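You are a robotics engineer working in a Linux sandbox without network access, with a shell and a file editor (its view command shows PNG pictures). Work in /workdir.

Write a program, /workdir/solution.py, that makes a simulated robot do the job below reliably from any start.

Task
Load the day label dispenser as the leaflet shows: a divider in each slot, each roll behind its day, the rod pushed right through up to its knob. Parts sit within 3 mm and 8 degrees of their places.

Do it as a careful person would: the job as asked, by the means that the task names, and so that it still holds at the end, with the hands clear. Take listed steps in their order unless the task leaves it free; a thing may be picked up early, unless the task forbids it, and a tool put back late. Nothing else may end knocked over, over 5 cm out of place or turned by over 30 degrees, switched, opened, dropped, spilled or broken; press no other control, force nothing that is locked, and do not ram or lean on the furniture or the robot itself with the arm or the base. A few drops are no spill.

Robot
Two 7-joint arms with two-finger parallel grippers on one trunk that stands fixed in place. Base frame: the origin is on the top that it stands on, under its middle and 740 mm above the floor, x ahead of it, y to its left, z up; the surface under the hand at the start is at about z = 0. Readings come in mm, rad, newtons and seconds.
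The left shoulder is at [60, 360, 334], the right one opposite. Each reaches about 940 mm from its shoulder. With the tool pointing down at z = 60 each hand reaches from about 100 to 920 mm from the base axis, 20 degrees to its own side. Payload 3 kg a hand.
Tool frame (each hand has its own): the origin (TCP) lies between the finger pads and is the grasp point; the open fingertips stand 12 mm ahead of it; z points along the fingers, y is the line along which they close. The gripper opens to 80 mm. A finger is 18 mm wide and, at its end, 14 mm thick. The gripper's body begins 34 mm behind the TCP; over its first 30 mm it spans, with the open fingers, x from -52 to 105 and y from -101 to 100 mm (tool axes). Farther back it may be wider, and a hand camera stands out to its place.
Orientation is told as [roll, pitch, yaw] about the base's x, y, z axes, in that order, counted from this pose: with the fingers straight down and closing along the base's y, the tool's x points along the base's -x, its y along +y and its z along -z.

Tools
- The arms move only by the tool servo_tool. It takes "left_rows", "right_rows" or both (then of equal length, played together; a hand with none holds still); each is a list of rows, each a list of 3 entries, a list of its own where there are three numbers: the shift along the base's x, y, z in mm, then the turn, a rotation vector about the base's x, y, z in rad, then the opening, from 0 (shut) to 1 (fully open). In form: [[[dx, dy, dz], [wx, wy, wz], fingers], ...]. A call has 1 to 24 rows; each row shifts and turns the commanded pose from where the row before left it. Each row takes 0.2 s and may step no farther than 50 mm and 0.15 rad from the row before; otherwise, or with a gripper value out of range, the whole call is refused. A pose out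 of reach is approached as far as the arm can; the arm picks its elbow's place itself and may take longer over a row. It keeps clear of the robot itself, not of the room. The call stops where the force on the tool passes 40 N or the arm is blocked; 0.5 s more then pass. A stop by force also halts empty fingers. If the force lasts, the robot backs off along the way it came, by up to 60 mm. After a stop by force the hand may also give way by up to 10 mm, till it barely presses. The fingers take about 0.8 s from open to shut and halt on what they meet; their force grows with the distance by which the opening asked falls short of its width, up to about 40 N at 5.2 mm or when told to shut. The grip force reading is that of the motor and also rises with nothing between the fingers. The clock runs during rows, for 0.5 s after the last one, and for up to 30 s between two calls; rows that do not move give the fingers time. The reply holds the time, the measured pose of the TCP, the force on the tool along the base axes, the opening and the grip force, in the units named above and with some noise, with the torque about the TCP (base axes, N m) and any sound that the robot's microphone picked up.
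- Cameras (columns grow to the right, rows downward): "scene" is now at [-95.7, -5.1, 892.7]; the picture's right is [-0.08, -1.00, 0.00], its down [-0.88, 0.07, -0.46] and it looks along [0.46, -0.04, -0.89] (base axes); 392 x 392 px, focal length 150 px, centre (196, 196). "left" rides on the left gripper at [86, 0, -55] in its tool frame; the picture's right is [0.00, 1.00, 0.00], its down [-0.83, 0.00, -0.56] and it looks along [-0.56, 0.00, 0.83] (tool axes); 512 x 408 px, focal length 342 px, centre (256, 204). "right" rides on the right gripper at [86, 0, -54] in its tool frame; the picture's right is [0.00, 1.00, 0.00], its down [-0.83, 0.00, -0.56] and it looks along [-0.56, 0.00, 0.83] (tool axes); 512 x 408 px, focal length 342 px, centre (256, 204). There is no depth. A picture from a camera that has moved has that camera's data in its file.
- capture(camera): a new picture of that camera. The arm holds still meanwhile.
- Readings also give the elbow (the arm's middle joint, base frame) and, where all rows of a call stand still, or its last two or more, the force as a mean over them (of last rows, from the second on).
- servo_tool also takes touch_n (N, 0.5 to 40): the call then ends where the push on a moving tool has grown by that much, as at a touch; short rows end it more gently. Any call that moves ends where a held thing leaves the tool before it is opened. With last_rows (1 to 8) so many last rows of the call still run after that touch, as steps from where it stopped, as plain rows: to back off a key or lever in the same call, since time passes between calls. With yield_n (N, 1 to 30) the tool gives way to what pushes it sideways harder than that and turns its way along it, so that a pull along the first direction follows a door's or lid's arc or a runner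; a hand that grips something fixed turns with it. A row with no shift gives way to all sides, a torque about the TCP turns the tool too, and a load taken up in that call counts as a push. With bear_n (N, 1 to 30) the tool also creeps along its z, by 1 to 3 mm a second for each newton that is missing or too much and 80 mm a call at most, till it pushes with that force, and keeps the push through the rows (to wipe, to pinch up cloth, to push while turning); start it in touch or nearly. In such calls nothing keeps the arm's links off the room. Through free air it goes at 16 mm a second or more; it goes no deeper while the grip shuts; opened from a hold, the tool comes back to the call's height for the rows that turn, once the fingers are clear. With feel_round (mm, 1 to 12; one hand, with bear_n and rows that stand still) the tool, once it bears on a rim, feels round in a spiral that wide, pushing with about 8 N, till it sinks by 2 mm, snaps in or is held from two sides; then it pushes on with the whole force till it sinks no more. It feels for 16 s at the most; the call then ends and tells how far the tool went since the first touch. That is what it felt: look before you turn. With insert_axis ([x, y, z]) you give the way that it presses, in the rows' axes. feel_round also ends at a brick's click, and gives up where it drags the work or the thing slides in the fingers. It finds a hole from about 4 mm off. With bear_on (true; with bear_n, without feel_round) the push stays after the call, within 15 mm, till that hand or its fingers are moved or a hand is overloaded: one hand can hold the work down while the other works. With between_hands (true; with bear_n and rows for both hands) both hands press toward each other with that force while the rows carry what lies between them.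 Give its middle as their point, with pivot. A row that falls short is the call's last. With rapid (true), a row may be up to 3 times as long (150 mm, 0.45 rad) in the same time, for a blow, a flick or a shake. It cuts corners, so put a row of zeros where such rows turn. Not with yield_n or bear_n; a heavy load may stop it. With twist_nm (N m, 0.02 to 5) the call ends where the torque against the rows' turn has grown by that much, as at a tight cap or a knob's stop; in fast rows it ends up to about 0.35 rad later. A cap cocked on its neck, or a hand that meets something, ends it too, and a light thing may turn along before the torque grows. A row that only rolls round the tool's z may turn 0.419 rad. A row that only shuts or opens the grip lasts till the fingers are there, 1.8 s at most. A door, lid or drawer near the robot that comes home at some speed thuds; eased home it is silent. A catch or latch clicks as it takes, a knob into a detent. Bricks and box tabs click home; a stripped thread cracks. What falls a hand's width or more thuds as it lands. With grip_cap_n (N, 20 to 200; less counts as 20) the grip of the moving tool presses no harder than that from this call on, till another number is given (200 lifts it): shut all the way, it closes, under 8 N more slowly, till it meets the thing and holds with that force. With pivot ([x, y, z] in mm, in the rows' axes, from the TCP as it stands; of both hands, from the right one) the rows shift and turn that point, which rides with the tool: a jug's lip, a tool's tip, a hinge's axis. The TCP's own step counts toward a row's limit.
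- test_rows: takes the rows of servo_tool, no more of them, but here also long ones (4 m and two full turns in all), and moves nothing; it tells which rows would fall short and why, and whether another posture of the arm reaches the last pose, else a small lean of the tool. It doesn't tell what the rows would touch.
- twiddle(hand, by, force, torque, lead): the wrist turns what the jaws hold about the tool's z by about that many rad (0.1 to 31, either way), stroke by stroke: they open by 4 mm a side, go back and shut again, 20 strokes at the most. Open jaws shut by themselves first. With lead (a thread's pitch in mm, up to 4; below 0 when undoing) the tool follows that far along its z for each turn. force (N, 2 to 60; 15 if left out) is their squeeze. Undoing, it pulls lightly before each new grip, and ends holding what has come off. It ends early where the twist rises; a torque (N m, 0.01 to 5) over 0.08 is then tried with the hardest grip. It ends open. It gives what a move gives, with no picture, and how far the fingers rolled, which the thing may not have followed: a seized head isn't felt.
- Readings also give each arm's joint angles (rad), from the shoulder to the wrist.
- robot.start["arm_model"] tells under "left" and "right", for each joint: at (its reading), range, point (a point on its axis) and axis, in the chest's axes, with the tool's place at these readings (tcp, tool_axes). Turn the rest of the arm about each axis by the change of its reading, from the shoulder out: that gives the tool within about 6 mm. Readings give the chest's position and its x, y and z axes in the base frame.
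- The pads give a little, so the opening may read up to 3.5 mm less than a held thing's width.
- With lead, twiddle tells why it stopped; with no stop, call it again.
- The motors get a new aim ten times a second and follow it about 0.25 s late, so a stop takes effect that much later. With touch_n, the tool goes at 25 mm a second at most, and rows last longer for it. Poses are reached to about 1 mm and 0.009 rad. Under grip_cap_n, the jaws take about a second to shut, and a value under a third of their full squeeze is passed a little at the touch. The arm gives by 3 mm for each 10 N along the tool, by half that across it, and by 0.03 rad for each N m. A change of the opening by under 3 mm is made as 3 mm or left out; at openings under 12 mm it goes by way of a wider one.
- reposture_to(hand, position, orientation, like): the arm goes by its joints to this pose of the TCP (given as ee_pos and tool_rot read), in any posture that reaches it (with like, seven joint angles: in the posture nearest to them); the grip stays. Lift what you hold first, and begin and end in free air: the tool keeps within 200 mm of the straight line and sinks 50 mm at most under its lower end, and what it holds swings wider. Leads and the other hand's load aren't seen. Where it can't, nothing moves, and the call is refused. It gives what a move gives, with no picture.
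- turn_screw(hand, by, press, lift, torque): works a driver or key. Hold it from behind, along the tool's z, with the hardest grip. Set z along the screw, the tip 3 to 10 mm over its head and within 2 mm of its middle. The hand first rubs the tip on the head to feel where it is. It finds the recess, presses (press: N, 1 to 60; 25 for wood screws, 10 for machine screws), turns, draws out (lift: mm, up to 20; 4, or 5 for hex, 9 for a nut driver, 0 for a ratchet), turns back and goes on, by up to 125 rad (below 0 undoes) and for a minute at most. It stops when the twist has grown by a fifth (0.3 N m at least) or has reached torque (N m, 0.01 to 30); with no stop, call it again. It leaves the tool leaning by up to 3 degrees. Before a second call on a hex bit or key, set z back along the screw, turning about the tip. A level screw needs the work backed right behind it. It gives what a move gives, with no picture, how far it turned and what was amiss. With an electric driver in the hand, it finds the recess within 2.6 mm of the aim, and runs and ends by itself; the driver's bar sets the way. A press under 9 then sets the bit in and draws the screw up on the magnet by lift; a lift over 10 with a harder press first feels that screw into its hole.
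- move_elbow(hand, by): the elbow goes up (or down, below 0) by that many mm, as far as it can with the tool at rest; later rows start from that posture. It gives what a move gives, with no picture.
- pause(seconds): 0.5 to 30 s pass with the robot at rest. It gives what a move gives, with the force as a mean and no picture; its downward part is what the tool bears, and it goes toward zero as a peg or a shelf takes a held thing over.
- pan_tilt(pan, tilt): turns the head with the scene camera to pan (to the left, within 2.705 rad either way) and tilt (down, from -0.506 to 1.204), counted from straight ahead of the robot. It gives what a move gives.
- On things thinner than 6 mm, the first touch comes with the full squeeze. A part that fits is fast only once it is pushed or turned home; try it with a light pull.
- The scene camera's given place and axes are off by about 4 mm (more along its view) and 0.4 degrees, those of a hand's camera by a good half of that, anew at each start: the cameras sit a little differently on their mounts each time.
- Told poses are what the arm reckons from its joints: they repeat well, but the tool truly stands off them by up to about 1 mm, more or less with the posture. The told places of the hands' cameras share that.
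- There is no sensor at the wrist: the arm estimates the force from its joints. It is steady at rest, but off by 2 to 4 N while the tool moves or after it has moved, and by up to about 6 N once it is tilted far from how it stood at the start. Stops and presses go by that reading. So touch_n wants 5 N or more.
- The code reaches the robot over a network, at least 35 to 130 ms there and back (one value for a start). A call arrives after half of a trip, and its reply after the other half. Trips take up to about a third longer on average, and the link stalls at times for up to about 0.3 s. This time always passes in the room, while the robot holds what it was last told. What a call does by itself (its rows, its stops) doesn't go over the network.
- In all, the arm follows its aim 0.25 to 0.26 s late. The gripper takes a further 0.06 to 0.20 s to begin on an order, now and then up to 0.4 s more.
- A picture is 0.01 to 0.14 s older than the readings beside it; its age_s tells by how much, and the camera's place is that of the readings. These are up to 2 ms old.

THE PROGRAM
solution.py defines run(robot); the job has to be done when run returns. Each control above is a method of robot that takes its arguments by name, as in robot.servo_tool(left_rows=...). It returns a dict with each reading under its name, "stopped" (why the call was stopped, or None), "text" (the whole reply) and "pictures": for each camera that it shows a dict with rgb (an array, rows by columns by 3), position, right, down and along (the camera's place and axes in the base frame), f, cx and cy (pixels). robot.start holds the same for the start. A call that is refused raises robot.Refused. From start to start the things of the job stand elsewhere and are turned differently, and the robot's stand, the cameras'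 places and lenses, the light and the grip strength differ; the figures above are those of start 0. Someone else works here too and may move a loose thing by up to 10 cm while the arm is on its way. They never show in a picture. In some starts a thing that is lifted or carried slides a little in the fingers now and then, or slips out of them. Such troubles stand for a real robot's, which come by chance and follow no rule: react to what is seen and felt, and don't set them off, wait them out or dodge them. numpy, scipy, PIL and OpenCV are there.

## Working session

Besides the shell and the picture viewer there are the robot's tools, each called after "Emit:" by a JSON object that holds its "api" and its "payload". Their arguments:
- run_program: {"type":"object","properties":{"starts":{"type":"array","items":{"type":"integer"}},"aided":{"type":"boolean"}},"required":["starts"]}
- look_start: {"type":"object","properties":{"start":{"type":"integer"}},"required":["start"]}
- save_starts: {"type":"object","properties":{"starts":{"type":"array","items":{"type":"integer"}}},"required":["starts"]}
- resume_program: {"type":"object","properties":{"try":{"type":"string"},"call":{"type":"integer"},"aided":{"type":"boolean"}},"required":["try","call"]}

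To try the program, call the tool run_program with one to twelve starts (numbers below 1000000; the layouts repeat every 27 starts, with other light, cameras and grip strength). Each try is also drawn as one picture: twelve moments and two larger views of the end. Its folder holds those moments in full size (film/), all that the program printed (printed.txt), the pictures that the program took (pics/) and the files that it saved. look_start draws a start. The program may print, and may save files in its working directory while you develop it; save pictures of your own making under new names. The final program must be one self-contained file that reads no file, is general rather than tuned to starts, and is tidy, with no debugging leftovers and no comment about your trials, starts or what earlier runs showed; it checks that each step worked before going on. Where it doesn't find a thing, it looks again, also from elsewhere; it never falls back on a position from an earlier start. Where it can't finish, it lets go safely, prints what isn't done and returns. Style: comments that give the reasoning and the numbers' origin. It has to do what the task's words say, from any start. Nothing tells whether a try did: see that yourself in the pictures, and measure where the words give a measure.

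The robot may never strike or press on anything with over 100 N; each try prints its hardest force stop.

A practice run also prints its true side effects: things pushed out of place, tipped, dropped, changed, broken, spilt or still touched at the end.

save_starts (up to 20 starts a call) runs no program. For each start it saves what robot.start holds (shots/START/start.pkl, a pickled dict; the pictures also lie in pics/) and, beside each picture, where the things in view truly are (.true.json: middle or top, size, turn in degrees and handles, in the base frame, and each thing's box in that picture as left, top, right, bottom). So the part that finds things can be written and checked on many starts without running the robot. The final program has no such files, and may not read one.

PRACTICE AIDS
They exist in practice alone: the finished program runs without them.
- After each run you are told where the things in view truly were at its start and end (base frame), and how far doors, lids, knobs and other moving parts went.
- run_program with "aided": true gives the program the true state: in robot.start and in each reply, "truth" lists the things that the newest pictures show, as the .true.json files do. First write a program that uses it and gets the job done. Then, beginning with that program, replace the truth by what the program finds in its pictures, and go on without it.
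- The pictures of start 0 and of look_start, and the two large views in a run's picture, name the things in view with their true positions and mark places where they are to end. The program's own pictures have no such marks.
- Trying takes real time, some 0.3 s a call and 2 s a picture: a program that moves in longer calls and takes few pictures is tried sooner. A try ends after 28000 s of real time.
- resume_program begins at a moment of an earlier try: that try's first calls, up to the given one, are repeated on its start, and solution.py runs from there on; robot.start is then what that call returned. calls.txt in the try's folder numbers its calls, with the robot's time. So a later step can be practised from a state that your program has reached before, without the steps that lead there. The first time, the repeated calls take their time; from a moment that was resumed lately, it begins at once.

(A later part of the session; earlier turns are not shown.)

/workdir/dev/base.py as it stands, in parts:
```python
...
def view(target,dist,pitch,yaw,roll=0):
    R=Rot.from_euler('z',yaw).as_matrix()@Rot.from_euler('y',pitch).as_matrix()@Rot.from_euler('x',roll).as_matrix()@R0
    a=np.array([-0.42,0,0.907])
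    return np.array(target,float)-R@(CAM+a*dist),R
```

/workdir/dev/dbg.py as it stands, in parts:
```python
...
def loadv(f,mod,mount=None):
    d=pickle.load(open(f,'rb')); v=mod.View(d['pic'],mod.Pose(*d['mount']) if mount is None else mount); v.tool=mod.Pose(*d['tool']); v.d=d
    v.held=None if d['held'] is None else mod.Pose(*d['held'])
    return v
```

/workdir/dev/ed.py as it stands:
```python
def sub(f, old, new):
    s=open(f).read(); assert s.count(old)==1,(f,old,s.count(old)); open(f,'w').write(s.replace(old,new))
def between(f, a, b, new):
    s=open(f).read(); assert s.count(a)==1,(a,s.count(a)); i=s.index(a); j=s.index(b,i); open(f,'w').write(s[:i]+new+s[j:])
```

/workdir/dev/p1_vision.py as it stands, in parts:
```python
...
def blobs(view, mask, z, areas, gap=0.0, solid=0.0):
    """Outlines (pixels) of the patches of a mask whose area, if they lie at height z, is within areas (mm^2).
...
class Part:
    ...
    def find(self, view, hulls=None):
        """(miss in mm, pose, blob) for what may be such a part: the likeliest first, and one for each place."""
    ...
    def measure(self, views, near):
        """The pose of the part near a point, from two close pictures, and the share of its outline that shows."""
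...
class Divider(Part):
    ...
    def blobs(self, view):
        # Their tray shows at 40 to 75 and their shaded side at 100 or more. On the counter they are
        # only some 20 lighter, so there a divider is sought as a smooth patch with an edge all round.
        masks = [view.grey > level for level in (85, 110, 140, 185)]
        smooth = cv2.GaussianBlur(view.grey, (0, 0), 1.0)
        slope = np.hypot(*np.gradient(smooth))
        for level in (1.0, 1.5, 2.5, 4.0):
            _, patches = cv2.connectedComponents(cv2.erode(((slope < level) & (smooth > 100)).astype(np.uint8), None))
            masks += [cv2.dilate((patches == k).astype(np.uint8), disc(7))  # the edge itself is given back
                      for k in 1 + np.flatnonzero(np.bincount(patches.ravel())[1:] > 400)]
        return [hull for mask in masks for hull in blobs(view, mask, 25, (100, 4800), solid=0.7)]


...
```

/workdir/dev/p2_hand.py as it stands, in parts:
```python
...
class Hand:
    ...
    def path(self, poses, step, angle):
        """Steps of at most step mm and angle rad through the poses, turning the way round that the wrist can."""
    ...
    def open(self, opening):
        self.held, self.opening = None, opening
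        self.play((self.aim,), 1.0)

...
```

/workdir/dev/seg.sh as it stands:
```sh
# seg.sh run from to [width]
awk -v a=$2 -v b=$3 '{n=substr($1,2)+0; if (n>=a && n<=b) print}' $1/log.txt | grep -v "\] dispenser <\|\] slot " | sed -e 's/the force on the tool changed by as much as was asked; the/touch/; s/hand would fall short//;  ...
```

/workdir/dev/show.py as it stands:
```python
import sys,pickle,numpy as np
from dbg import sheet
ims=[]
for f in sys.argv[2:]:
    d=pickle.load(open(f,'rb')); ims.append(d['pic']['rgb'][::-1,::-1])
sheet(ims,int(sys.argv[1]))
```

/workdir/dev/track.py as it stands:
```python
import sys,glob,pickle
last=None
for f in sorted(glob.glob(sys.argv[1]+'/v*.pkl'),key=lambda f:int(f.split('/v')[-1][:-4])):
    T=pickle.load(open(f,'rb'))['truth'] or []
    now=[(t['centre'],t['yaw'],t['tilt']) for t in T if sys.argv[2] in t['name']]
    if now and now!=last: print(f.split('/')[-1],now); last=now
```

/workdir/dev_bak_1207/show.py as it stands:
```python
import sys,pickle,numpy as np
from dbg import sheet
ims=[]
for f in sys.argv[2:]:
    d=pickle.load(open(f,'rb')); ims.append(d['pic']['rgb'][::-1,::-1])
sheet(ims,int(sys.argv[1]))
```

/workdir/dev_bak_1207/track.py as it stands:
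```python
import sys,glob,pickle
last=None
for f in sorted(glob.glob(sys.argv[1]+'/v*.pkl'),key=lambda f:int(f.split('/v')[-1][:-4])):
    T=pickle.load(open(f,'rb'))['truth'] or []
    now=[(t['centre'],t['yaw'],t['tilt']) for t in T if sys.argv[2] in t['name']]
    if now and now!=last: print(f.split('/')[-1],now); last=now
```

Emit:
{"api": "resume_program", "payload": {"try": "040_start11", "call": 356, "aided": true}}

```text
start 11: the program ran to its end; ended at 429 s after 5 calls; force stops 0; side effects: none; picture: runs/041_start11/film.png
truly, at the start (base frame, mm): day label dispenser middle [369.0, 18.0, 33.0], turned -97.0 degrees; monday label roll middle [357.0, 298.0, 31.0], turned -90.0 degrees; tuesday label roll middle [232.0, 286.0, 31.0], turned -90.0 degrees; wednesday label roll middle [232.0, 402.0, 31.0], turned -90.0 degrees; thursday label roll middle [357.0, 236.0, 31.0], turned -90.0 degrees; friday label roll middle [232.0, 344.0, 31.0], turned -90.0 degrees; saturday label roll middle [357.0, 360.0, 31.0], turned -90.0 degrees; sunday label roll middle [232.0, 228.0, 31.0], turned -90.0 degrees; roll divider middle [232.0, -295.0, 36.0], turned -90.0 degrees; roll divider middle [347.0, -295.0, 36.0], turned -90.0 degrees; dispenser rod middle [327.0, -370.0, 18.0], turned 180.0 degrees; day label leaflet middle [597.0, 10.0, 133.0], turned -90.0 degrees; white roll tray middle [327.0, 315.0, 6.0], turned -90.0 degrees; black divider tray middle [327.0, -295.0, 10.0], turned -90.0 degrees
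truly, at the end (base frame, mm): day label dispenser middle [367.0, 16.0, 33.0], turned -98.0 degrees; monday label roll middle [357.0, 298.0, 31.0], turned -90.0 degrees; tuesday label roll middle [232.0, 286.0, 31.0], turned -90.0 degrees; wednesday label roll middle [232.0, 402.0, 31.0], turned -90.0 degrees; thursday label roll middle [357.0, 236.0, 31.0], turned -90.0 degrees; friday label roll middle [232.0, 344.0, 31.0], turned -90.0 degrees; saturday label roll middle [357.0, 360.0, 31.0], turned -90.0 degrees; sunday label roll middle [232.0, 228.0, 31.0], turned -90.0 degrees; roll divider middle [347.0, -195.0, 36.0], turned -90.0 degrees; roll divider middle [251.0, 57.0, 2.0], turned -91.0 degrees; dispenser rod middle [327.0, -372.0, 18.0], turned 180.0 degrees; white roll tray middle [327.0, 315.0, 6.0], turned -90.0 degrees; black divider tray middle [327.0, -297.0, 10.0], turned -90.0 degrees
```

```bash
cd /workdir; cut -c1-420 runs/041_start11/log.txt | grep -v TRUE | head -60
```

```text
[3 423s] time_s: 423.3
left_ee_pos: [401.2, 470.1, 300.0]
left_tool_rot: [0.0, 0.445, 0.0]
left_force: [-0.6, -0.5, -1.2]
left_mean force: [-0.71, -0.45, -1.22]
left_ft_torque: [-0.02, -0.02, -0.09]
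left_gripper_width: 80.1
left_grip_force: 0.1
left_joint angles: [-1.398, -0.569, 1.047, 2.396, 0.269, 1.475, -0.609]
left_elbow: [107.0, 214.0, 623.0]
right_ee_pos: [330.8, 27.6, 146.6]
right_tool_rot: [-0.125, -0.522, 2.306]
right_force: [1.4, 0.7, -0.7]
right_mean force: [1.34, 0.66, -0.76]
right_ft_torque: [-0.21, 0.2, -0.09]
right_gripper_width: 79.6
right_grip_force: 0.0
right_joint angles: [-0.143, 0.777, 1.082, 2.002, 2.862, -0.574, 1.829]
right_elbow: [316.9, -323.9, 531.9]
chest position: [0.0, 0.0, 334.1]
chest axes: [[1.0, 0.0, 0.0], [0.0, 1.0, 0.0], [0.0, 0.0, 1.0]]
head pan, tilt: [0.091, 1.133]
[3 423s] <[330.8  27.6 146.6] [-143.22   66.47   34.53]> [330.8     27.6    146.6      0.4728   0.2512  -0.       2.2726]
[4 423s]    test right hand would fall short: row 1, 2 (row 1: joint 5, 6 at its end (1 is at the shoulder); short by 29.0 mm and 0.017 rad; another posture of the arm
[4 423s] right hand would fall short: row 1, 2 (row 1: joint 5, 6 at its end (1 is at the shoulder); short by 29.0 mm and 0.017 rad; another posture of the arm reaches the last pose)
[5 428s] time_s: 428.5
left_ee_pos: [401.3, 469.9, 300.0]
left_tool_rot: [0.0, 0.445, 0.0]
left_force: [-0.7, -0.5, -1.3]
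left_ft_torque: [0.0, 0.01, -0.12]
left_gripper_width: 80.1
left_grip_force: 0.1
left_joint angles: [-1.396, -0.569, 1.047, 2.396, 0.269, 1.475, -0.609]
left_elbow: [107.0, 214.0, 623.0]
right_ee_pos: [399.9, -470.8, 300.5]
right_tool_rot: [0.002, 0.449, -0.002]
right_force: [1.0, 1.2, -0.1]
right_ft_torque: [-0.24, 0.19, -0.17]
right_gripper_width: 79.6
right_grip_force: 0.0
right_joint angles: [-0.539, -0.278, 0.271, 2.405, -0.052, 1.436, -0.276]
right_elbow: [63.0, -336.0, 659.9]
chest position: [0.0, 0.0, 334.1]
chest axes: [[1.0, -0.0001, 0.0], [0.0001, 1.0, 0.0], [0.0, 0.0, 1.0]]
head pan, tilt: [0.091, 1.133]
```

```bash
cd /workdir; grep -n "TROUBLE\|INJECTED\|take " runs/040_start25/log.txt | cut -d: -f2- | sed 's/  */ /g' | cut -c1-130 | head -50; grep TRUE runs/040_start25/log.txt | grep divider
```

```text
[16 17s] take right faces <[ 347.59 -345.22 59.17] [ -0.23 -148.49 -0.07]> 13.47
[42 47s] take right faces <[ 232.54 -345.11 58.25] [ -0.1 -148.49 -0.03]> 13.79
[48 59s] INJECTED DROP at [ 273.3 -259.8 144.5]
[49 60s] TROUBLE the part slipped out of the fingers
[68 75s] take right faces <[ 347.67 -395.24 58.38] [ -0.05 -148.49 -0.01]> 21.86
[94 104s] take right faces <[ 232.41 -395.24 58.95] [ -0.16 -148.49 -0.04]> 11.17
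[120 134s] take right faces <[ 347.6 -295.03 58.72] [ -0.36 -148.49 -0.1 ]> 30.33
[208 229s] take right faces <[ 251.84 -295.69 54.76] [ 13.37 -148.11 32.52]> 16.72
[213 244s] TROUBLE the right hand didn't get where it was sent
[247 275s] take right faces <[ 248.38 -304.81 54.48] [ 33.36 -146.41 37.06]> 17.14
[252 286s] TROUBLE the fingers missed the part
[354 384s] TROUBLE the divider is nowhere to be seen
[463 486s] take right faces <[ 417.25 -459.44 62.99] [ 4.31 -142.56 16.15]> 32.04
[468 498s] TROUBLE the fingers missed the part
[514 540s] TROUBLE the left hand didn't get where it was sent
[565 587s] TROUBLE the left hand didn't get where it was sent
[617 638s] TROUBLE the left hand didn't get where it was sent
[678 692s] TROUBLE the left hand didn't get where it was sent
[707 717s] TROUBLE the left hand didn't get where it was sent
[736 742s] TROUBLE the left hand didn't get where it was sent
[792 787s] TROUBLE no hand can get at the divider
[823 815s] take left odd <[ 262.72 -299.07 41.11] [ 45.09 -145.07 36.62]> 8.24
[828 826s] TROUBLE the divider has to be laid elsewhere first
[829 828s] INJECTED DROP at [ 239. -203.5 145.1]
[831 833s]   TRUE roll divider [-109.3 -229.6   36. ] 12.00 4
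[831 833s]   TRUE roll divider [-135.6  -66.3    2. ] 50.00 90
[831 833s]   TRUE roll divider [-0.2 15.8 37. ] 0.00 0
[831 833s]   TRUE roll divider [ -0.4 -17.3  37. ] 0.00 0
[831 833s]   TRUE roll divider [ 1.  82.2 37. ] 0.00 0
[831 833s]   TRUE roll divider [-0.1 49.  37. ] 0.00 0
```

```bash
cd /workdir; grep -n "TROUBLE\|INJECTED\|take " runs/040_start2/log.txt | cut -d: -f2- | sed 's/  */ /g' | cut -c1-130 | head -50; grep TRUE runs/040_start2/log.txt | grep divider
```

```text
[14 15s] take right faces <[ 231.9 -294.91 58.8 ] [ 0.25 -148.44 -1.05]> 12.73
[40 44s] take right faces <[ 346.79 -345.02 58.56] [ 0.13 -148.37 -0.87]> 13.53
[48 57s] INJECTED DROP at [316. -49.5 116.9]
[49 58s] TROUBLE the part slipped out of the fingers
[77 85s] take right faces <[ 346.82 -394.98 58.79] [ 0.21 -148.92 -1.15]> 24.09
[86 100s] TROUBLE the right hand ran into something
[95 111s] TROUBLE the right hand didn't get where it was sent
[96 112s] INJECTED DROP at [319.3 -48.9 134.9]
[118 130s] take right end-on <[415.77 -11.47 9.8 ] [ -1.25 -162.81 -0.19]> 3.68
[137 164s] INJECTED DROP at [337. -9.3 174.4]
[138 165s] TROUBLE the part slipped out of the fingers
[158 182s] take right faces <[ 231.82 -394.64 58.87] [ -0.19 -148.49 -0.05]> 11.80
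[164 194s] INJECTED DROP at [307.8 -93.7 142.2]
[165 195s] TROUBLE the part slipped out of the fingers
[194 229s] TROUBLE no hand can get at the divider
[210 243s] take right faces <[301.64 -48.42 67.62] [ -6.71 -172.11 -0.64]> 5.16
[236 272s] take right faces <[ 231.92 -344.57 58.17] [ 0.17 -148.42 -1.08]> 23.60
[262 300s] take right faces <[ 347.08 -294.23 58.56] [ -0. -148.39 -1.12]> 32.89
[295 338s] TROUBLE the divider doesn't sit in its slot
[379 449s] TROUBLE no hand can get at the divider
[395 462s] take right faces <[ 318.29 -109.37 81.15] [ -7.74 -154.99 7.82]> 4.43
[420 493s] TROUBLE the divider doesn't sit in its slot
[455 533s] TROUBLE no hand can get at the divider
[496 586s] TROUBLE no hand can get at the divider
[530 629s] TROUBLE no hand can get at the divider
[564 674s] TROUBLE no hand can get at the divider
[580 688s] take left faces <[ 303.46 -114.5 66.99] [ -6.94 -178.27 0.49]> 7.90
[622 748s] TROUBLE no hand can get at the divider
[690 840s] TROUBLE no hand can get at the divider
[746 919s] TROUBLE no hand can get at the divider
[773 956s] TROUBLE no hand can get at the divider
[800 992s] TROUBLE no hand can get at the divider
[827 1028s] TROUBLE no hand can get at the divider
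[854 1066s] TROUBLE no hand can get at the divider
[881 1102s] TROUBLE no hand can get at the divider
[908 1138s] TROUBLE no hand can get at the divider
[935 1176s] TROUBLE no hand can get at the divider
[962 1213s] TROUBLE no hand can get at the divider
[989 1249s] TROUBLE no hand can get at the divider
[991 1257s]   TRUE roll divider [ 0.3 82.8 37. ] 0.00 0
[991 1257s]   TRUE roll divider [-1.  16.6 37. ] 0.00 0
[991 1257s]   TRUE roll divider [ -5.2 -52.9  26. ] 90.00 99
[991 1257s]   TRUE roll divider [ -0.7 -16.5  37. ] 0.00 0
[991 1257s]   TRUE roll divider [-0.3 49.7 37. ] 0.00 0
[991 1257s]   TRUE roll divider [71.4 70.8 17. ] 265.00 60
```

```bash
cd /workdir; sh dev/seg.sh runs/040_start25 143 256 170 | head -70; python dev/track.py runs/040_start25 "roll divider" 2>&1 | tail -20 | cut -c1-200
```

```text
[152 171s] test right : row 6 (row 6: the arm would meet the robot's body; short by 14.0 mm and 0.0 rad; no clear posture reaches the last pose f
[157 174s] inspect divider None 0.00
[167 186s] inspect divider <[270.98 83.46 -31.22] [-92.41 -11.84 148.12]> 0.67
[176 194s] inspect divider None 0.00
[181 198s] inspect divider <[354.15 317.17 45.16] [ 74.59 39.42 132.46]> 0.16
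[191 208s] inspect divider <[ 406.98 -77.59 -246.03] [ -5.44 -31.86 81.04]> 0.44
[207 229s] inspect divider <[ 253.02 -299.73 43.52] [-20.39 -2.95 15.99]> 0.93
[208 229s] take right faces <[ 251.84 -295.69 54.76] [ 13.37 -148.11 32.52]> 16.72
[210 235s] felt 0.84
[213 244s] TROUBLE the right hand didn't get where it was sent
[236 265s] inspect divider <[ 65.57 290.58 -231.4 ] [-20.54 -94.44 108.56]> 0.00
[246 275s] inspect divider <[ 250.36 -308.38 43.2 ] [ 6.15 -25.97 -146.74]> 0.73
[247 275s] take right faces <[ 248.38 -304.81 54.48] [ 33.36 -146.41 37.06]> 17.14
[249 282s] felt 1.09
[252 286s] TROUBLE the fingers missed the part
v007.pkl [([232.0, -295.0, 36.0], -90.0, 0), ([232.0, -345.0, 36.0], -90.0, 0), ([232.0, -395.0, 36.0], -90.0, 0), ([347.0, -295.0, 36.0], -90.0, 0), ([347.0, -345.0, 36.0], -90.0, 0), ([347.0, -395.0
v023.pkl [([232.0, -295.0, 36.0], -90.0, 0), ([232.0, -345.0, 36.0], -90.0, 0), ([232.0, -395.0, 36.0], -90.0, 0), ([347.0, -295.0, 36.0], -90.0, 0), ([351.0, -15.0, 120.0], -95.0, 0), ([347.0, -395.0
v030.pkl [([232.0, -295.0, 36.0], -90.0, 0), ([232.0, -345.0, 36.0], -90.0, 0), ([232.0, -395.0, 36.0], -90.0, 0), ([347.0, -295.0, 36.0], -90.0, 0), ([352.0, -15.0, 37.0], -95.0, 0), ([347.0, -395.0,
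v051.pkl [([232.0, -293.0, 36.0], -90.0, 4), ([254.0, -303.0, 35.0], -74.0, 20), ([232.0, -395.0, 36.0], -90.0, 0), ([347.0, -295.0, 36.0], -90.0, 0), ([352.0, -15.0, 37.0], -95.0, 0), ([347.0, -395.0
v075.pkl [([232.0, -293.0, 36.0], -90.0, 4), ([254.0, -303.0, 35.0], -74.0, 20), ([232.0, -395.0, 36.0], -90.0, 0), ([347.0, -295.0, 36.0], -90.0, 0), ([352.0, -15.0, 37.0], -95.0, 0), ([348.0, -48.0,
v082.pkl [([232.0, -293.0, 36.0], -90.0, 4), ([254.0, -303.0, 35.0], -74.0, 20), ([232.0, -395.0, 36.0], -90.0, 0), ([347.0, -295.0, 36.0], -90.0, 0), ([352.0, -15.0, 37.0], -95.0, 0), ([348.0, -48.0,
v101.pkl [([232.0, -293.0, 36.0], -90.0, 4), ([254.0, -303.0, 35.0], -74.0, 20), ([344.0, -81.0, 121.0], -94.0, 0), ([347.0, -295.0, 36.0], -90.0, 0), ([352.0, -15.0, 37.0], -95.0, 0), ([348.0, -48.0,
v108.pkl [([232.0, -293.0, 36.0], -90.0, 4), ([254.0, -303.0, 35.0], -74.0, 20), ([345.0, -81.0, 37.0], -95.0, 0), ([347.0, -295.0, 36.0], -90.0, 0), ([352.0, -15.0, 37.0], -95.0, 0), ([348.0, -48.0, 
v127.pkl [([232.0, -293.0, 36.0], -90.0, 4), ([254.0, -303.0, 35.0], -74.0, 20), ([345.0, -81.0, 37.0], -95.0, 0), ([341.0, -114.0, 120.0], -95.0, 0), ([352.0, -15.0, 37.0], -95.0, 0), ([348.0, -48.0,
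v134.pkl [([232.0, -293.0, 36.0], -90.0, 4), ([254.0, -303.0, 35.0], -74.0, 20), ([345.0, -81.0, 37.0], -95.0, 0), ([342.0, -114.0, 37.0], -95.0, 0), ([352.0, -15.0, 37.0], -95.0, 0), ([348.0, -48.0, 
v215.pkl [([217.0, -311.0, 36.0], -84.0, 4), ([252.0, -312.0, 34.0], -58.0, 23), ([345.0, -81.0, 37.0], -95.0, 0), ([342.0, -114.0, 37.0], -95.0, 0), ([352.0, -15.0, 37.0], -95.0, 0), ([348.0, -48.0, 
v254.pkl [([216.0, -317.0, 36.0], -83.0, 4), ([253.0, -312.0, 35.0], -50.0, 19), ([345.0, -81.0, 37.0], -95.0, 0), ([342.0, -114.0, 37.0], -95.0, 0), ([352.0, -15.0, 37.0], -95.0, 0), ([348.0, -48.0, 
```

```bash
cd /workdir; sed -n 208,216p runs/040_start25/calls.txt; cd dev; python show.py 3 ../runs/040_start25/v205.pkl ../runs/040_start25/v207.pkl ../runs/040_start25/v246.pkl
```

```text
208 230.9 s test_rows
209 233.1 s servo_tool
210 235.1 s servo_tool
211 240.7 s servo_tool
212 242.9 s servo_tool
213 244.2 s servo_tool
214 246.2 s servo_tool
215 246.3 s capture
216 247.7 s servo_tool
```

View /tmp/a.png

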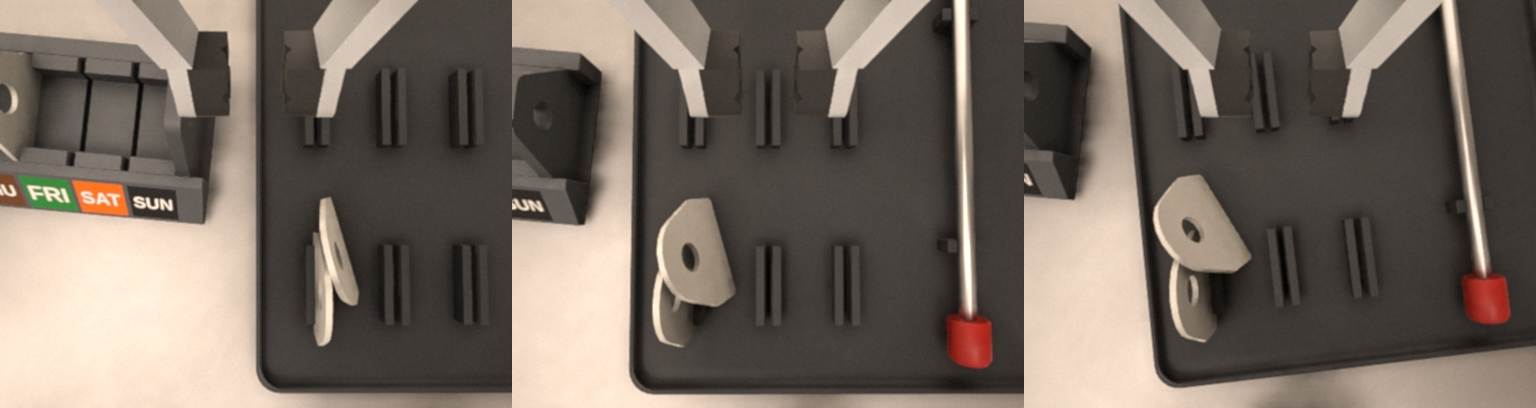

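```bash
cd /workdir; sh dev/seg.sh runs/040_start25 455 570 200 | head -50
```

```text
[462 486s] inspect divider <[ 416.31 -461.76 51.26] [-10.93 5.16 6.49]> 0.60
[463 486s] take right faces <[ 417.25 -459.44 62.99] [ 4.31 -142.56 16.15]> 32.04
[465 495s] felt 0.77
[468 498s] TROUBLE the fingers missed the part
[491 520s] test right : row 4, 5, 6 (row 4: the arm would meet the robot's body; short by 54.0 mm and 0.035 rad; no clear posture reaches the las
[496 524s] inspect divider None 0.00
[502 529s] inspect divider <[ 250.65 -308.93 44.53] [-16.1 -4.64 39.05]> 0.75
[503 529s] test right : row 7, 8 (row 7: joint 4 at its end (1 is at the shoulder); short by 13.0 mm and 0.0 rad; another posture of the arm reac
[504 529s] test right : row 4, 5, 6, 7, 8 (row 4: joint 2, 4 at its end (1 is at the shoulder); short by 8.0 mm and 0.087 rad; no clear posture r
[505 529s] test right : row 7, 8, 9, 10, 11, 12, 13, 14, 15, 16, 17, 18, 19, 20 (row 7: the arm would meet the robot's body; short by 5.0 mm and 
[506 529s] test right : row 9, 10, 11, 12, 13, 14, 15, 16, 17, 18, 19, 20 (row 9: the arm would meet the robot's body; short by 7.0 mm and 0.262 
[507 529s] test right : row 11, 12, 13, 14, 15, 16, 17, 18, 19 (row 11: the arm would meet the robot's body; short by 3.0 mm and 0.105 rad; anoth
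[510 534s] test left : row 15 (row 15: the arm would meet the other arm; short by 42.0 mm and 0.0 rad; no clear posture reaches the last pose fro [401. 470.7 302. ] [ 36. 581. 573.] [-2.028 0.819 1.96
[514 540s] TROUBLE the left hand didn't get where it was sent
[539 565s] inspect divider None 0.00
[544 569s] inspect divider None 0.00
[553 576s] inspect divider <[ 250.7 -308.94 44.12] [-16.02 -4.75 39.23]> 0.78
[554 576s] test right : row 7, 8 (row 7: joint 2, 4 at its end (1 is at the shoulder); short by 13.0 mm and 0.0 rad; another posture of the arm r
[555 576s] test right : row 4, 5, 6, 7, 8 (row 4: joint 2, 4 at its end (1 is at the shoulder); short by 9.0 mm and 0.087 rad; no clear posture r
[556 576s] test right : row 7, 8, 9, 10, 11, 12, 13, 14, 15, 16, 17, 18, 19, 20 (row 7: the arm would meet the robot's body; short by 5.0 mm and 
[557 576s] test right : row 8, 9, 10, 11, 12, 13, 14, 15, 16, 17, 18, 19, 20 (row 8: the arm would meet the robot's body; short by 4.0 mm and 0.1
[558 576s] test right : row 11, 12, 13, 14, 15, 16, 17, 18, 19 (row 11: the arm would meet the robot's body; short by 4.0 mm and 0.157 rad; anoth
[561 581s] test left : row 15 (row 15: the arm would meet the other arm; short by 43.0 mm and 0.0 rad; no clear posture reaches the last pose fro [399.3 469.7 300. ] [ 34.2 574. 579. ] [-2.049 0.792 1
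[565 587s] TROUBLE the left hand didn't get where it was sent
```

View /workdir/runs/040_start25/film.png

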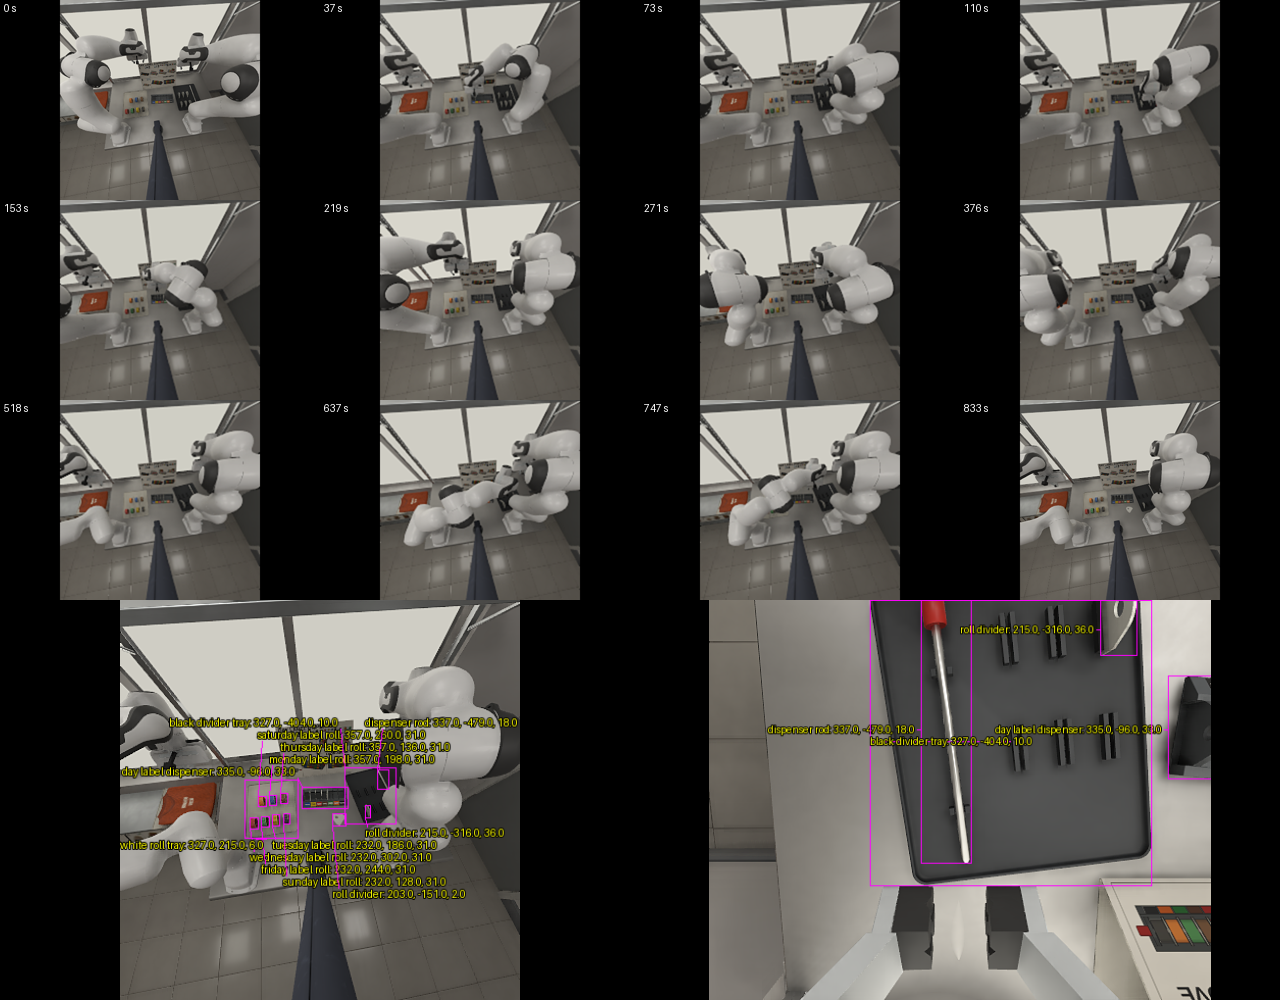

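```bash
cd /workdir; grep "TROUBLE\|INJECTED\|take \|inspect\|\] slot" runs/040_start10/log.txt | sed 's/  */ /g' | cut -c1-120 | tail -42 | head -36; cat dev/t24.py | head -30
```

```text
[14 16s] inspect divider <[ 231.12 -294.87 46.29] [ 0. 0. 179.85]> 0.69
[15 16s] take right faces <[ 231.12 -294.87 58.29] [ -0.19 -148.49 -0.05]> 13.40
[24 31s] INJECTED DROP at [321.2 -8.3 93.4]
[25 32s] TROUBLE the part slipped out of the fingers
[34 38s] slot 0 <[ 3.41 0.72 -2.14] [-4.38 0.52 0. ]> 0.29
[34 38s] slot 1 <[ 0.2 -1.46 0.89] [-2.44 0.2 -0. ]> 0.33
[34 38s] slot 2 <[1.04 0.52 2.14] [-2.04 -0.75 0. ]> 0.39
[34 38s] slot 3 <[-0.85 0.54 1.03] [ 6.81 -2.33 -0. ]> 0.20
[34 38s] slot 4 <[0.25 0.43 2.29] [-6.95 -1.89 0. ]> 0.27
[34 38s] slot 5 <[-1.76 0.07 2.41] [ 4.5 -0.29 0. ]> 0.36
[46 49s] inspect divider <[ 231.22 -344.92 46.53] [0. 0. 0.18]> 0.68
[47 49s] take right faces <[ 231.22 -344.92 58.53] [ 0.23 -148.49 0.06]> 13.67
[55 64s] INJECTED DROP at [323.8 -8. 117.6]
[56 65s] TROUBLE the part slipped out of the fingers
[65 71s] slot 0 <[-5.02 -0.11 -1.66] [ 0.05 1.74 -0. ]> 0.36
[65 71s] slot 1 <[ 0.65 -1.25 0.17] [-2.02 0.3 -0. ]> 0.32
[65 71s] slot 2 <[-0.73 -0.16 2.36] [0.54 0.02 0. ]> 0.34
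[65 71s] slot 3 <[0.24 0.28 0.5 ] [6.49 0.18 0. ]> 0.23
[65 71s] slot 4 <[ 2.1 -0.99 2.49] [-1.37 2.99 0. ]> 0.29
[65 71s] slot 5 <[ 2.49 -0.34 2.18] [6.2 0.57 0. ]> 0.38
[77 82s] inspect divider <[ 346.24 -345.11 46.67] [0. 0. 0.29]> 0.67
[78 82s] take right faces <[ 346.24 -345.11 58.67] [ 0.37 -148.49 0.11]> 13.59
[87 98s] TROUBLE the right hand ran into something
[97 111s] TROUBLE the right hand ran into something
[107 124s] TROUBLE the right hand ran into something
[108 126s] INJECTED DROP at [227.8 -84.4 143.6]
import sys,types,numpy as np
sys.path.insert(0,'dev')
import dbg
mod=types.ModuleType('m'); exec(''.join(open('dev/'+f).read() for f in ('p1_vision.py','p2_hand.py','p3_job.py')),mod.__dict__)
np.set_printoptions(suppress=True,precision=1)
vs=[dbg.loadv(f,mod) for f in sys.argv[1:]]
target=np.array([233.8,185.7,32])
for v in vs:
    print(v.camera.p)
    for d in range(1,7):
        part=mod.Roll(d)
        for miss,pose,h in part.find(v):
            print(' ',d,round(miss,2),pose.p,pose.R[:,1].round(2),np.linalg.norm(v.at_height(v.project(pose.p),32)-target).round(1))
for t in vs[0].d['truth']:
    if 'roll' in t['name']: print(t['name'],t['centre'],t['yaw'])
```

```bash
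cd /workdir; ls runs/040_start10/v0[2-4]*.pkl | tr '\n' ' '; cat > dev/t25.py <<'E'
import sys,types,numpy as np
sys.path.insert(0,'dev')
import dbg
mod=types.ModuleType('m'); exec(''.join(open('dev/'+f).read() for f in ('p1_vision.py','p2_hand.py','p3_job.py')),mod.__dict__)
np.set_printoptions(suppress=True,precision=1)
for f in sys.argv[1:]:
    v=dbg.loadv(f,mod)
    D=[t for t in v.d['truth'] if 'label dispenser' in t['name']]
    print(f[-8:],v.camera.p, [(t['centre'],t['yaw'],t['tilt']) for t in v.d['truth'] if 'roll divider' in t['name'] and D and abs(t['centre'][1]-D[0]['centre'][1])<150])
    for miss,pose,h in mod.Divider().find(v):
        if D and abs(pose.p[1]-D[0]['centre'][1])<150: print('   ',round(miss,2),pose.p,pose.R[:,1].round(2))
E
python dev/t25.py $(ls runs/040_start10/v0{27,29,30,31,32,33,34,35,36,37,38,39}.pkl 2>/dev/null); cd dev; python show.py 3 $(ls ../runs/040_start10/v0{27,29,30,31,32,33,34,35,36,37,38,39}.pkl 2>/dev/null | head -6)
```

```text
runs/040_start10/v022.pkl runs/040_start10/v028.pkl runs/040_start10/v030.pkl runs/040_start10/v032.pkl runs/040_start10/v034.pkl runs/040_start10/v038.pkl runs/040_start10/v041.pkl runs/040_start10/v044.pkl runs/040_start10/v046.pkl v030.pkl [316.1 -32.6 212.3] [([324.0, -8.0, 48.0], -85.0, 29)]
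    8.58 [323.6 -57.4  45. ] [-0.1  1.   0. ]
    9.18 [278.9 -31.6  45. ] [-1.  -0.1  0. ]
    9.62 [323.2 -84.3  45. ] [-0.  1.  0.]
    10.36 [299.3 -52.1  45. ] [-1.  -0.1  0. ]
    11.07 [348.6 -41.   45. ] [-0.9 -0.3  0. ]
    11.5 [312.2  31.2  45. ] [-0.6  0.8  0. ]
    11.51 [302.2 -78.4  45. ] [-1. -0.  0.]
    12.1 [351.9 -71.6  45. ] [-1.  -0.2  0. ]
    13.22 [285.6 -45.2  45. ] [-0.9  0.3  0. ]
    13.52 [281.6 -14.8  45. ] [-0.9 -0.3  0. ]
    13.71 [347.2 -32.2  45. ] [-0.7  0.7  0. ]
    14.22 [ 304.6 -106.5   45. ] [-1.  -0.1  0. ]
    14.86 [ 354.5 -101.2   45. ] [-1.  -0.2  0. ]
    15.6 [335.5  31.5  45. ] [-0.6  0.8  0. ]
    16.06 [ 288.7 -102.4   45. ] [-1. -0.  0.]
    16.14 [ 289.5 -134.7   45. ] [-1.  -0.2  0. ]
    19.43 [ 356.5 -127.8   45. ] [-1.  -0.1  0. ]
    21.65 [232.9  53.2  45. ] [-0.9 -0.3  0. ]
v032.pkl [ 324.2 -116.3  212.2] [([324.0, -8.0, 48.0], -85.0, 29)]
    2.69 [366.2 -72.5  45. ] [-1.  -0.1  0. ]
    5.3 [364.9 -59.2  45. ] [1.  0.1 0. ]
    5.62 [326.5 -62.5  45. ] [-0.1  1.   0. ]
    6.26 [331.2 -91.1  45. ] [-0.  1.  0.]
    7.19 [292.7 -71.   45. ] [-1. -0.  0.]
    7.75 [ 332.7 -122.7   45. ] [-0.1  1.   0. ]
    9.88 [ 333.9 -147.8   45. ] [-0.  1.  0.]
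    10.89 [ 309.2 -146.    45. ] [-1. -0.  0.]
    11.21 [ 354.8 -102.1   45. ] [-1.   0.1  0. ]
    11.27 [304.  -98.3  45. ] [-1.  -0.1  0. ]
    11.47 [ 358.7 -138.7   45. ] [-1.  -0.3  0. ]
    11.89 [352.4 -71.2  45. ] [-1.  0.  0.]
    12.38 [281.5 -47.5  45. ] [-1. -0.  0.]
    13.02 [332.5 -54.7  45. ] [-0.6 -0.8  0. ]
    13.91 [288.7 -81.2  45. ] [-0.9 -0.3  0. ]
    14.11 [ 294.  -117.6   45. ] [-0.7  0.7  0. ]
    14.3 [355.4 -14.7  45. ] [-1.  -0.1  0. ]
    15.35 [ 296.  -136.2   45. ] [-0.9  0.4  0. ]
    15.53 [350.1 -44.8  45. ] [-1.   0.1  0. ]
    18.27 [ 359.3 -206.3   45. ] [0.6 0.8 0. ]
    20.11 [282.9 -26.1  45. ] [-1.  -0.2  0. ]
v034.pkl [ 332.2 -199.1  212.3] [([324.0, -8.0, 48.0], -85.0, 29)]
    5.74 [ 331.3 -131.1   45. ] [-0.1  1.   0. ]
    5.95 [ 335.5 -157.3   45. ] [ 0.1 -1.   0. ]
    7.83 [ 298.5 -106.4   45. ] [1.  0.1 0. ]
    8.13 [ 343.9 -209.8   45. ] [-0.1  1.   0. ]
    8.48 [ 366.3 -231.2   45. ] [-0.1  1.   0. ]
    8.65 [ 326.1 -105.5   45. ] [-0.4  0.9  0. ]
    8.66 [363.7 -98.5  45. ] [1.  0.1 0. ]
    11.97 [ 359.3 -167.4   45. ] [-1.   0.2  0. ]
    12.08 [ 363.7 -193.8   45. ] [-1.   0.3  0. ]
    12.37 [ 311.7 -169.6   45. ] [-1.  -0.2  0. ]
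    12.8 [ 308.4 -143.2   45. ] [-1.  -0.1  0. ]
    13.42 [ 359.  -139.1   45. ] [-1.  0.  0.]
    13.45 [ 297.5 -179.6   45. ] [-0.9 -0.3  0. ]
    14.76 [ 293.3 -149.7   45. ] [-1.  -0.2  0. ]
    14.9 [322.7 -88.4  45. ] [-0.7  0.8  0. ]
    16.56 [ 305.1 -113.4   45. ] [-1.  -0.1  0. ]
    16.64 [ 356.  -110.1   45. ] [-1.  -0.1  0. ]
    18.32 [ 291.7 -121.2   45. ] [-1.  -0.2  0. ]
    25.1 [362.8 -97.9  45. ] [-1.  -0.2  0. ]
v038.pkl [320.3 -88.9 427.4] [([324.0, -8.0, 48.0], -85.0, 29)]
    7.35 [326.4 -56.9  45. ] [-0.1  1.   0. ]
    7.72 [330.3 -89.9  45. ] [-0.1  1.   0. ]
    8.5 [ 332.4 -122.2   45. ] [-0.  1.  0.]
    10.36 [ 334.3 -154.3   45. ] [-0.1  1.   0. ]
    11.7 [ 282.6 -118.6   45. ] [-1.  0.  0.]
    11.76 [276.8 -67.8  45. ] [-1. -0.  0.]
    12.22 [333.3 -35.6  45. ] [0. 1. 0.]
    12.33 [ 285.1 -147.6   45. ] [-1.  -0.1  0. ]
    12.39 [280.3 -90.6  45. ] [-1. -0.  0.]
    13.83 [ 288.  -176.8   45. ] [-1. -0.  0.]
    13.84 [270.9 -11.5  45. ] [-1. -0.  0.]
    13.94 [367.2 -45.3   5.5] [-0. -0.  1.]
```

View /tmp/a.png

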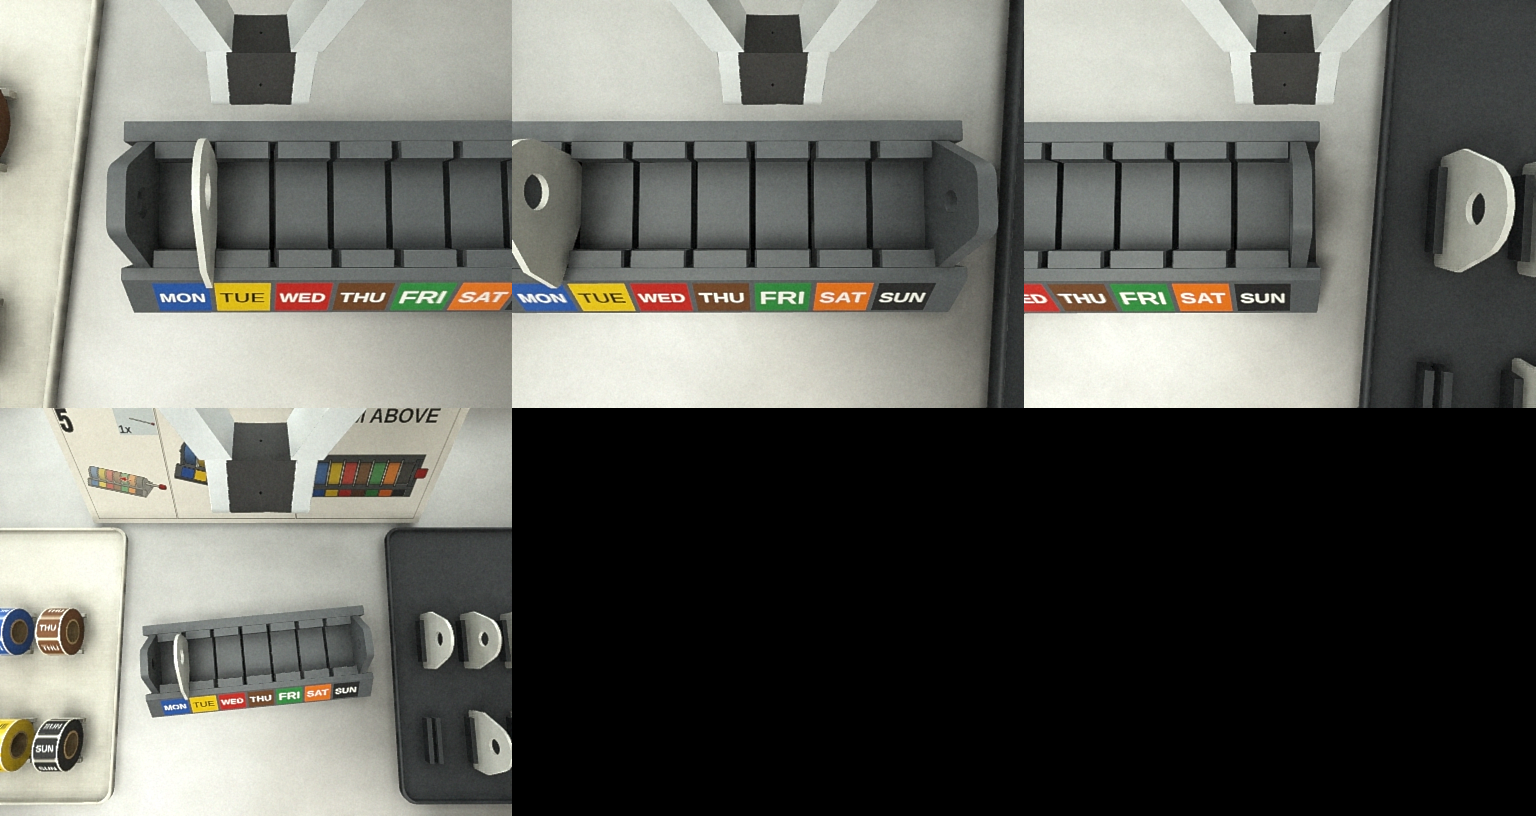

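```bash
cd /workdir; cat > dev/t26.py <<'E'
import sys,types,numpy as np,cv2
sys.path.insert(0,'dev')
import dbg
mod=types.ModuleType('m'); exec(''.join(open('dev/'+f).read() for f in ('p1_vision.py','p2_hand.py','p3_job.py')),mod.__dict__)
rows=[]
for f in sys.argv[1:]:
    v=dbg.loadv(f,mod)
    ims=[np.clip(v.grey,0,255)]+[((v.grey>l)&(v.strength<25))*255. for l in (110,125,140,160)]
    rows.append(np.hstack([cv2.resize(i[:280].astype(np.uint8),None,fx=.7,fy=.7,interpolation=cv2.INTER_AREA) for i in ims]))
cv2.imwrite('/tmp/a.png',np.vstack(rows))
E
python dev/t26.py runs/040_start10/v0{28,30,38}.pkl
```

```text
(no output)
```

View /tmp/a.png

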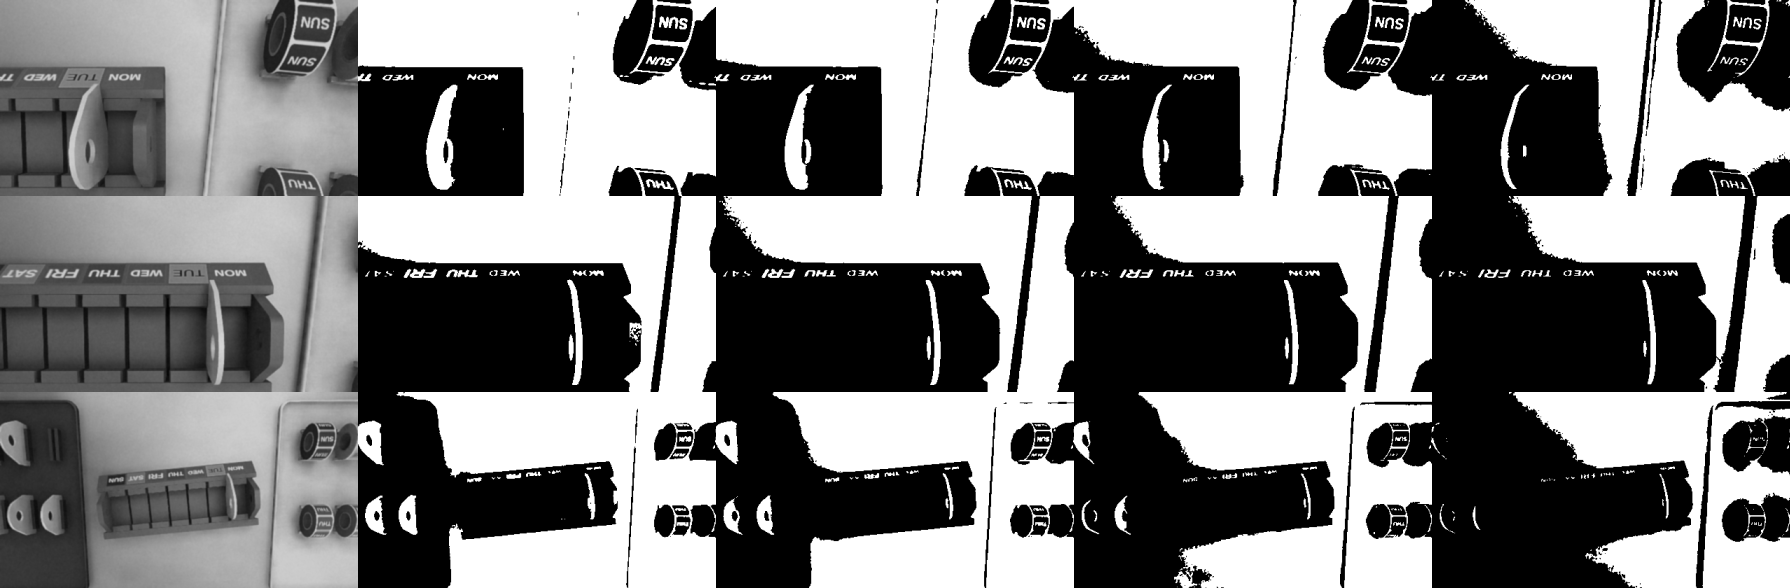

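```bash
cd /workdir/dev; python - <<'E'
from ed import *
sub('p1_vision.py','''        # Their tray shows at 40 to 75 and their shaded side at 100 or more. On the counter they are
        # only some 20 lighter, so there a divider is sought as a smooth patch with an edge all round.
        masks = [view.grey > level for level in (85, 110, 140, 185)]
''','''        # Their tray shows at 40 to 75 and their shaded side at 100 or more. On the counter they are
        # only some 20 lighter, so there a divider is sought as a smooth patch with an edge all round.
        # In the dispenser that side may not show at all, and its lit rim is left as a crescent.
        crescents = blobs(view, (view.grey > 125) & (view.strength < 25), 25, (100, 4800))
        masks = [view.grey > level for level in (85, 110, 140, 185)]
''')
sub('p1_vision.py','''        return [hull for mask in masks for hull in blobs(view, mask, 25, (100, 4800), solid=0.7)]''','''        return crescents + [hull for mask in masks for hull in blobs(view, mask, 25, (100, 4800), solid=0.7)]''')
E
cd ..; python dev/t25.py runs/040_start10/v0{28,30,38}.pkl | awk '/pkl/{n=0} n++<4'; cat > dev/t27.py <<'E'
import sys,types,numpy as np,time
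sys.path.insert(0,'dev')
import dbg
mod=types.ModuleType('m'); exec(''.join(open('dev/'+f).read() for f in ('p1_vision.py','p2_hand.py','p3_job.py')),mod.__dict__)
np.set_printoptions(suppress=True,precision=1)
vs=[dbg.loadv(f,mod) for f in sys.argv[2:]]
t=time.time()
pose,share=mod.Divider().measure(vs,np.array(eval(sys.argv[1]),float))
print(pose and pose.p,pose and pose.R.round(2).tolist(),share,time.time()-t)
E
python dev/t27.py "(320,-5,45)" runs/040_start10/v0{28,30}.pkl
```

```text
v028.pkl [308.3  50.3 211.6] [([324.0, -8.0, 48.0], -85.0, 29)]
    4.34 [320.4 -16.8  45. ] [0. 1. 0.]
    4.7 [334.1  58.3  45. ] [-0.1  1.   0. ]
    6.31 [321.   24.8  45. ] [-0.1  1.   0. ]
v030.pkl [316.1 -32.6 212.3] [([324.0, -8.0, 48.0], -85.0, 29)]
    4.01 [316.7  -5.4  45. ] [ 0.1 -1.   0. ]
    8.58 [323.6 -57.4  45. ] [-0.1  1.   0. ]
    9.18 [278.9 -31.6  45. ] [-1.  -0.1  0. ]
v038.pkl [320.3 -88.9 427.4] [([324.0, -8.0, 48.0], -85.0, 29)]
    2.76 [314.6  -2.3  45. ] [-0.2  1.   0. ]
    7.35 [326.4 -56.9  45. ] [-0.1  1.   0. ]
    7.72 [330.3 -89.9  45. ] [-0.1  1.   0. ]
[327.5  -7.7  57.1] [[0.88, -0.09, 0.47], [0.08, 1.0, 0.04], [-0.47, 0.0, 0.88]] 0.8783783783783784 0.2430860996246338
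```

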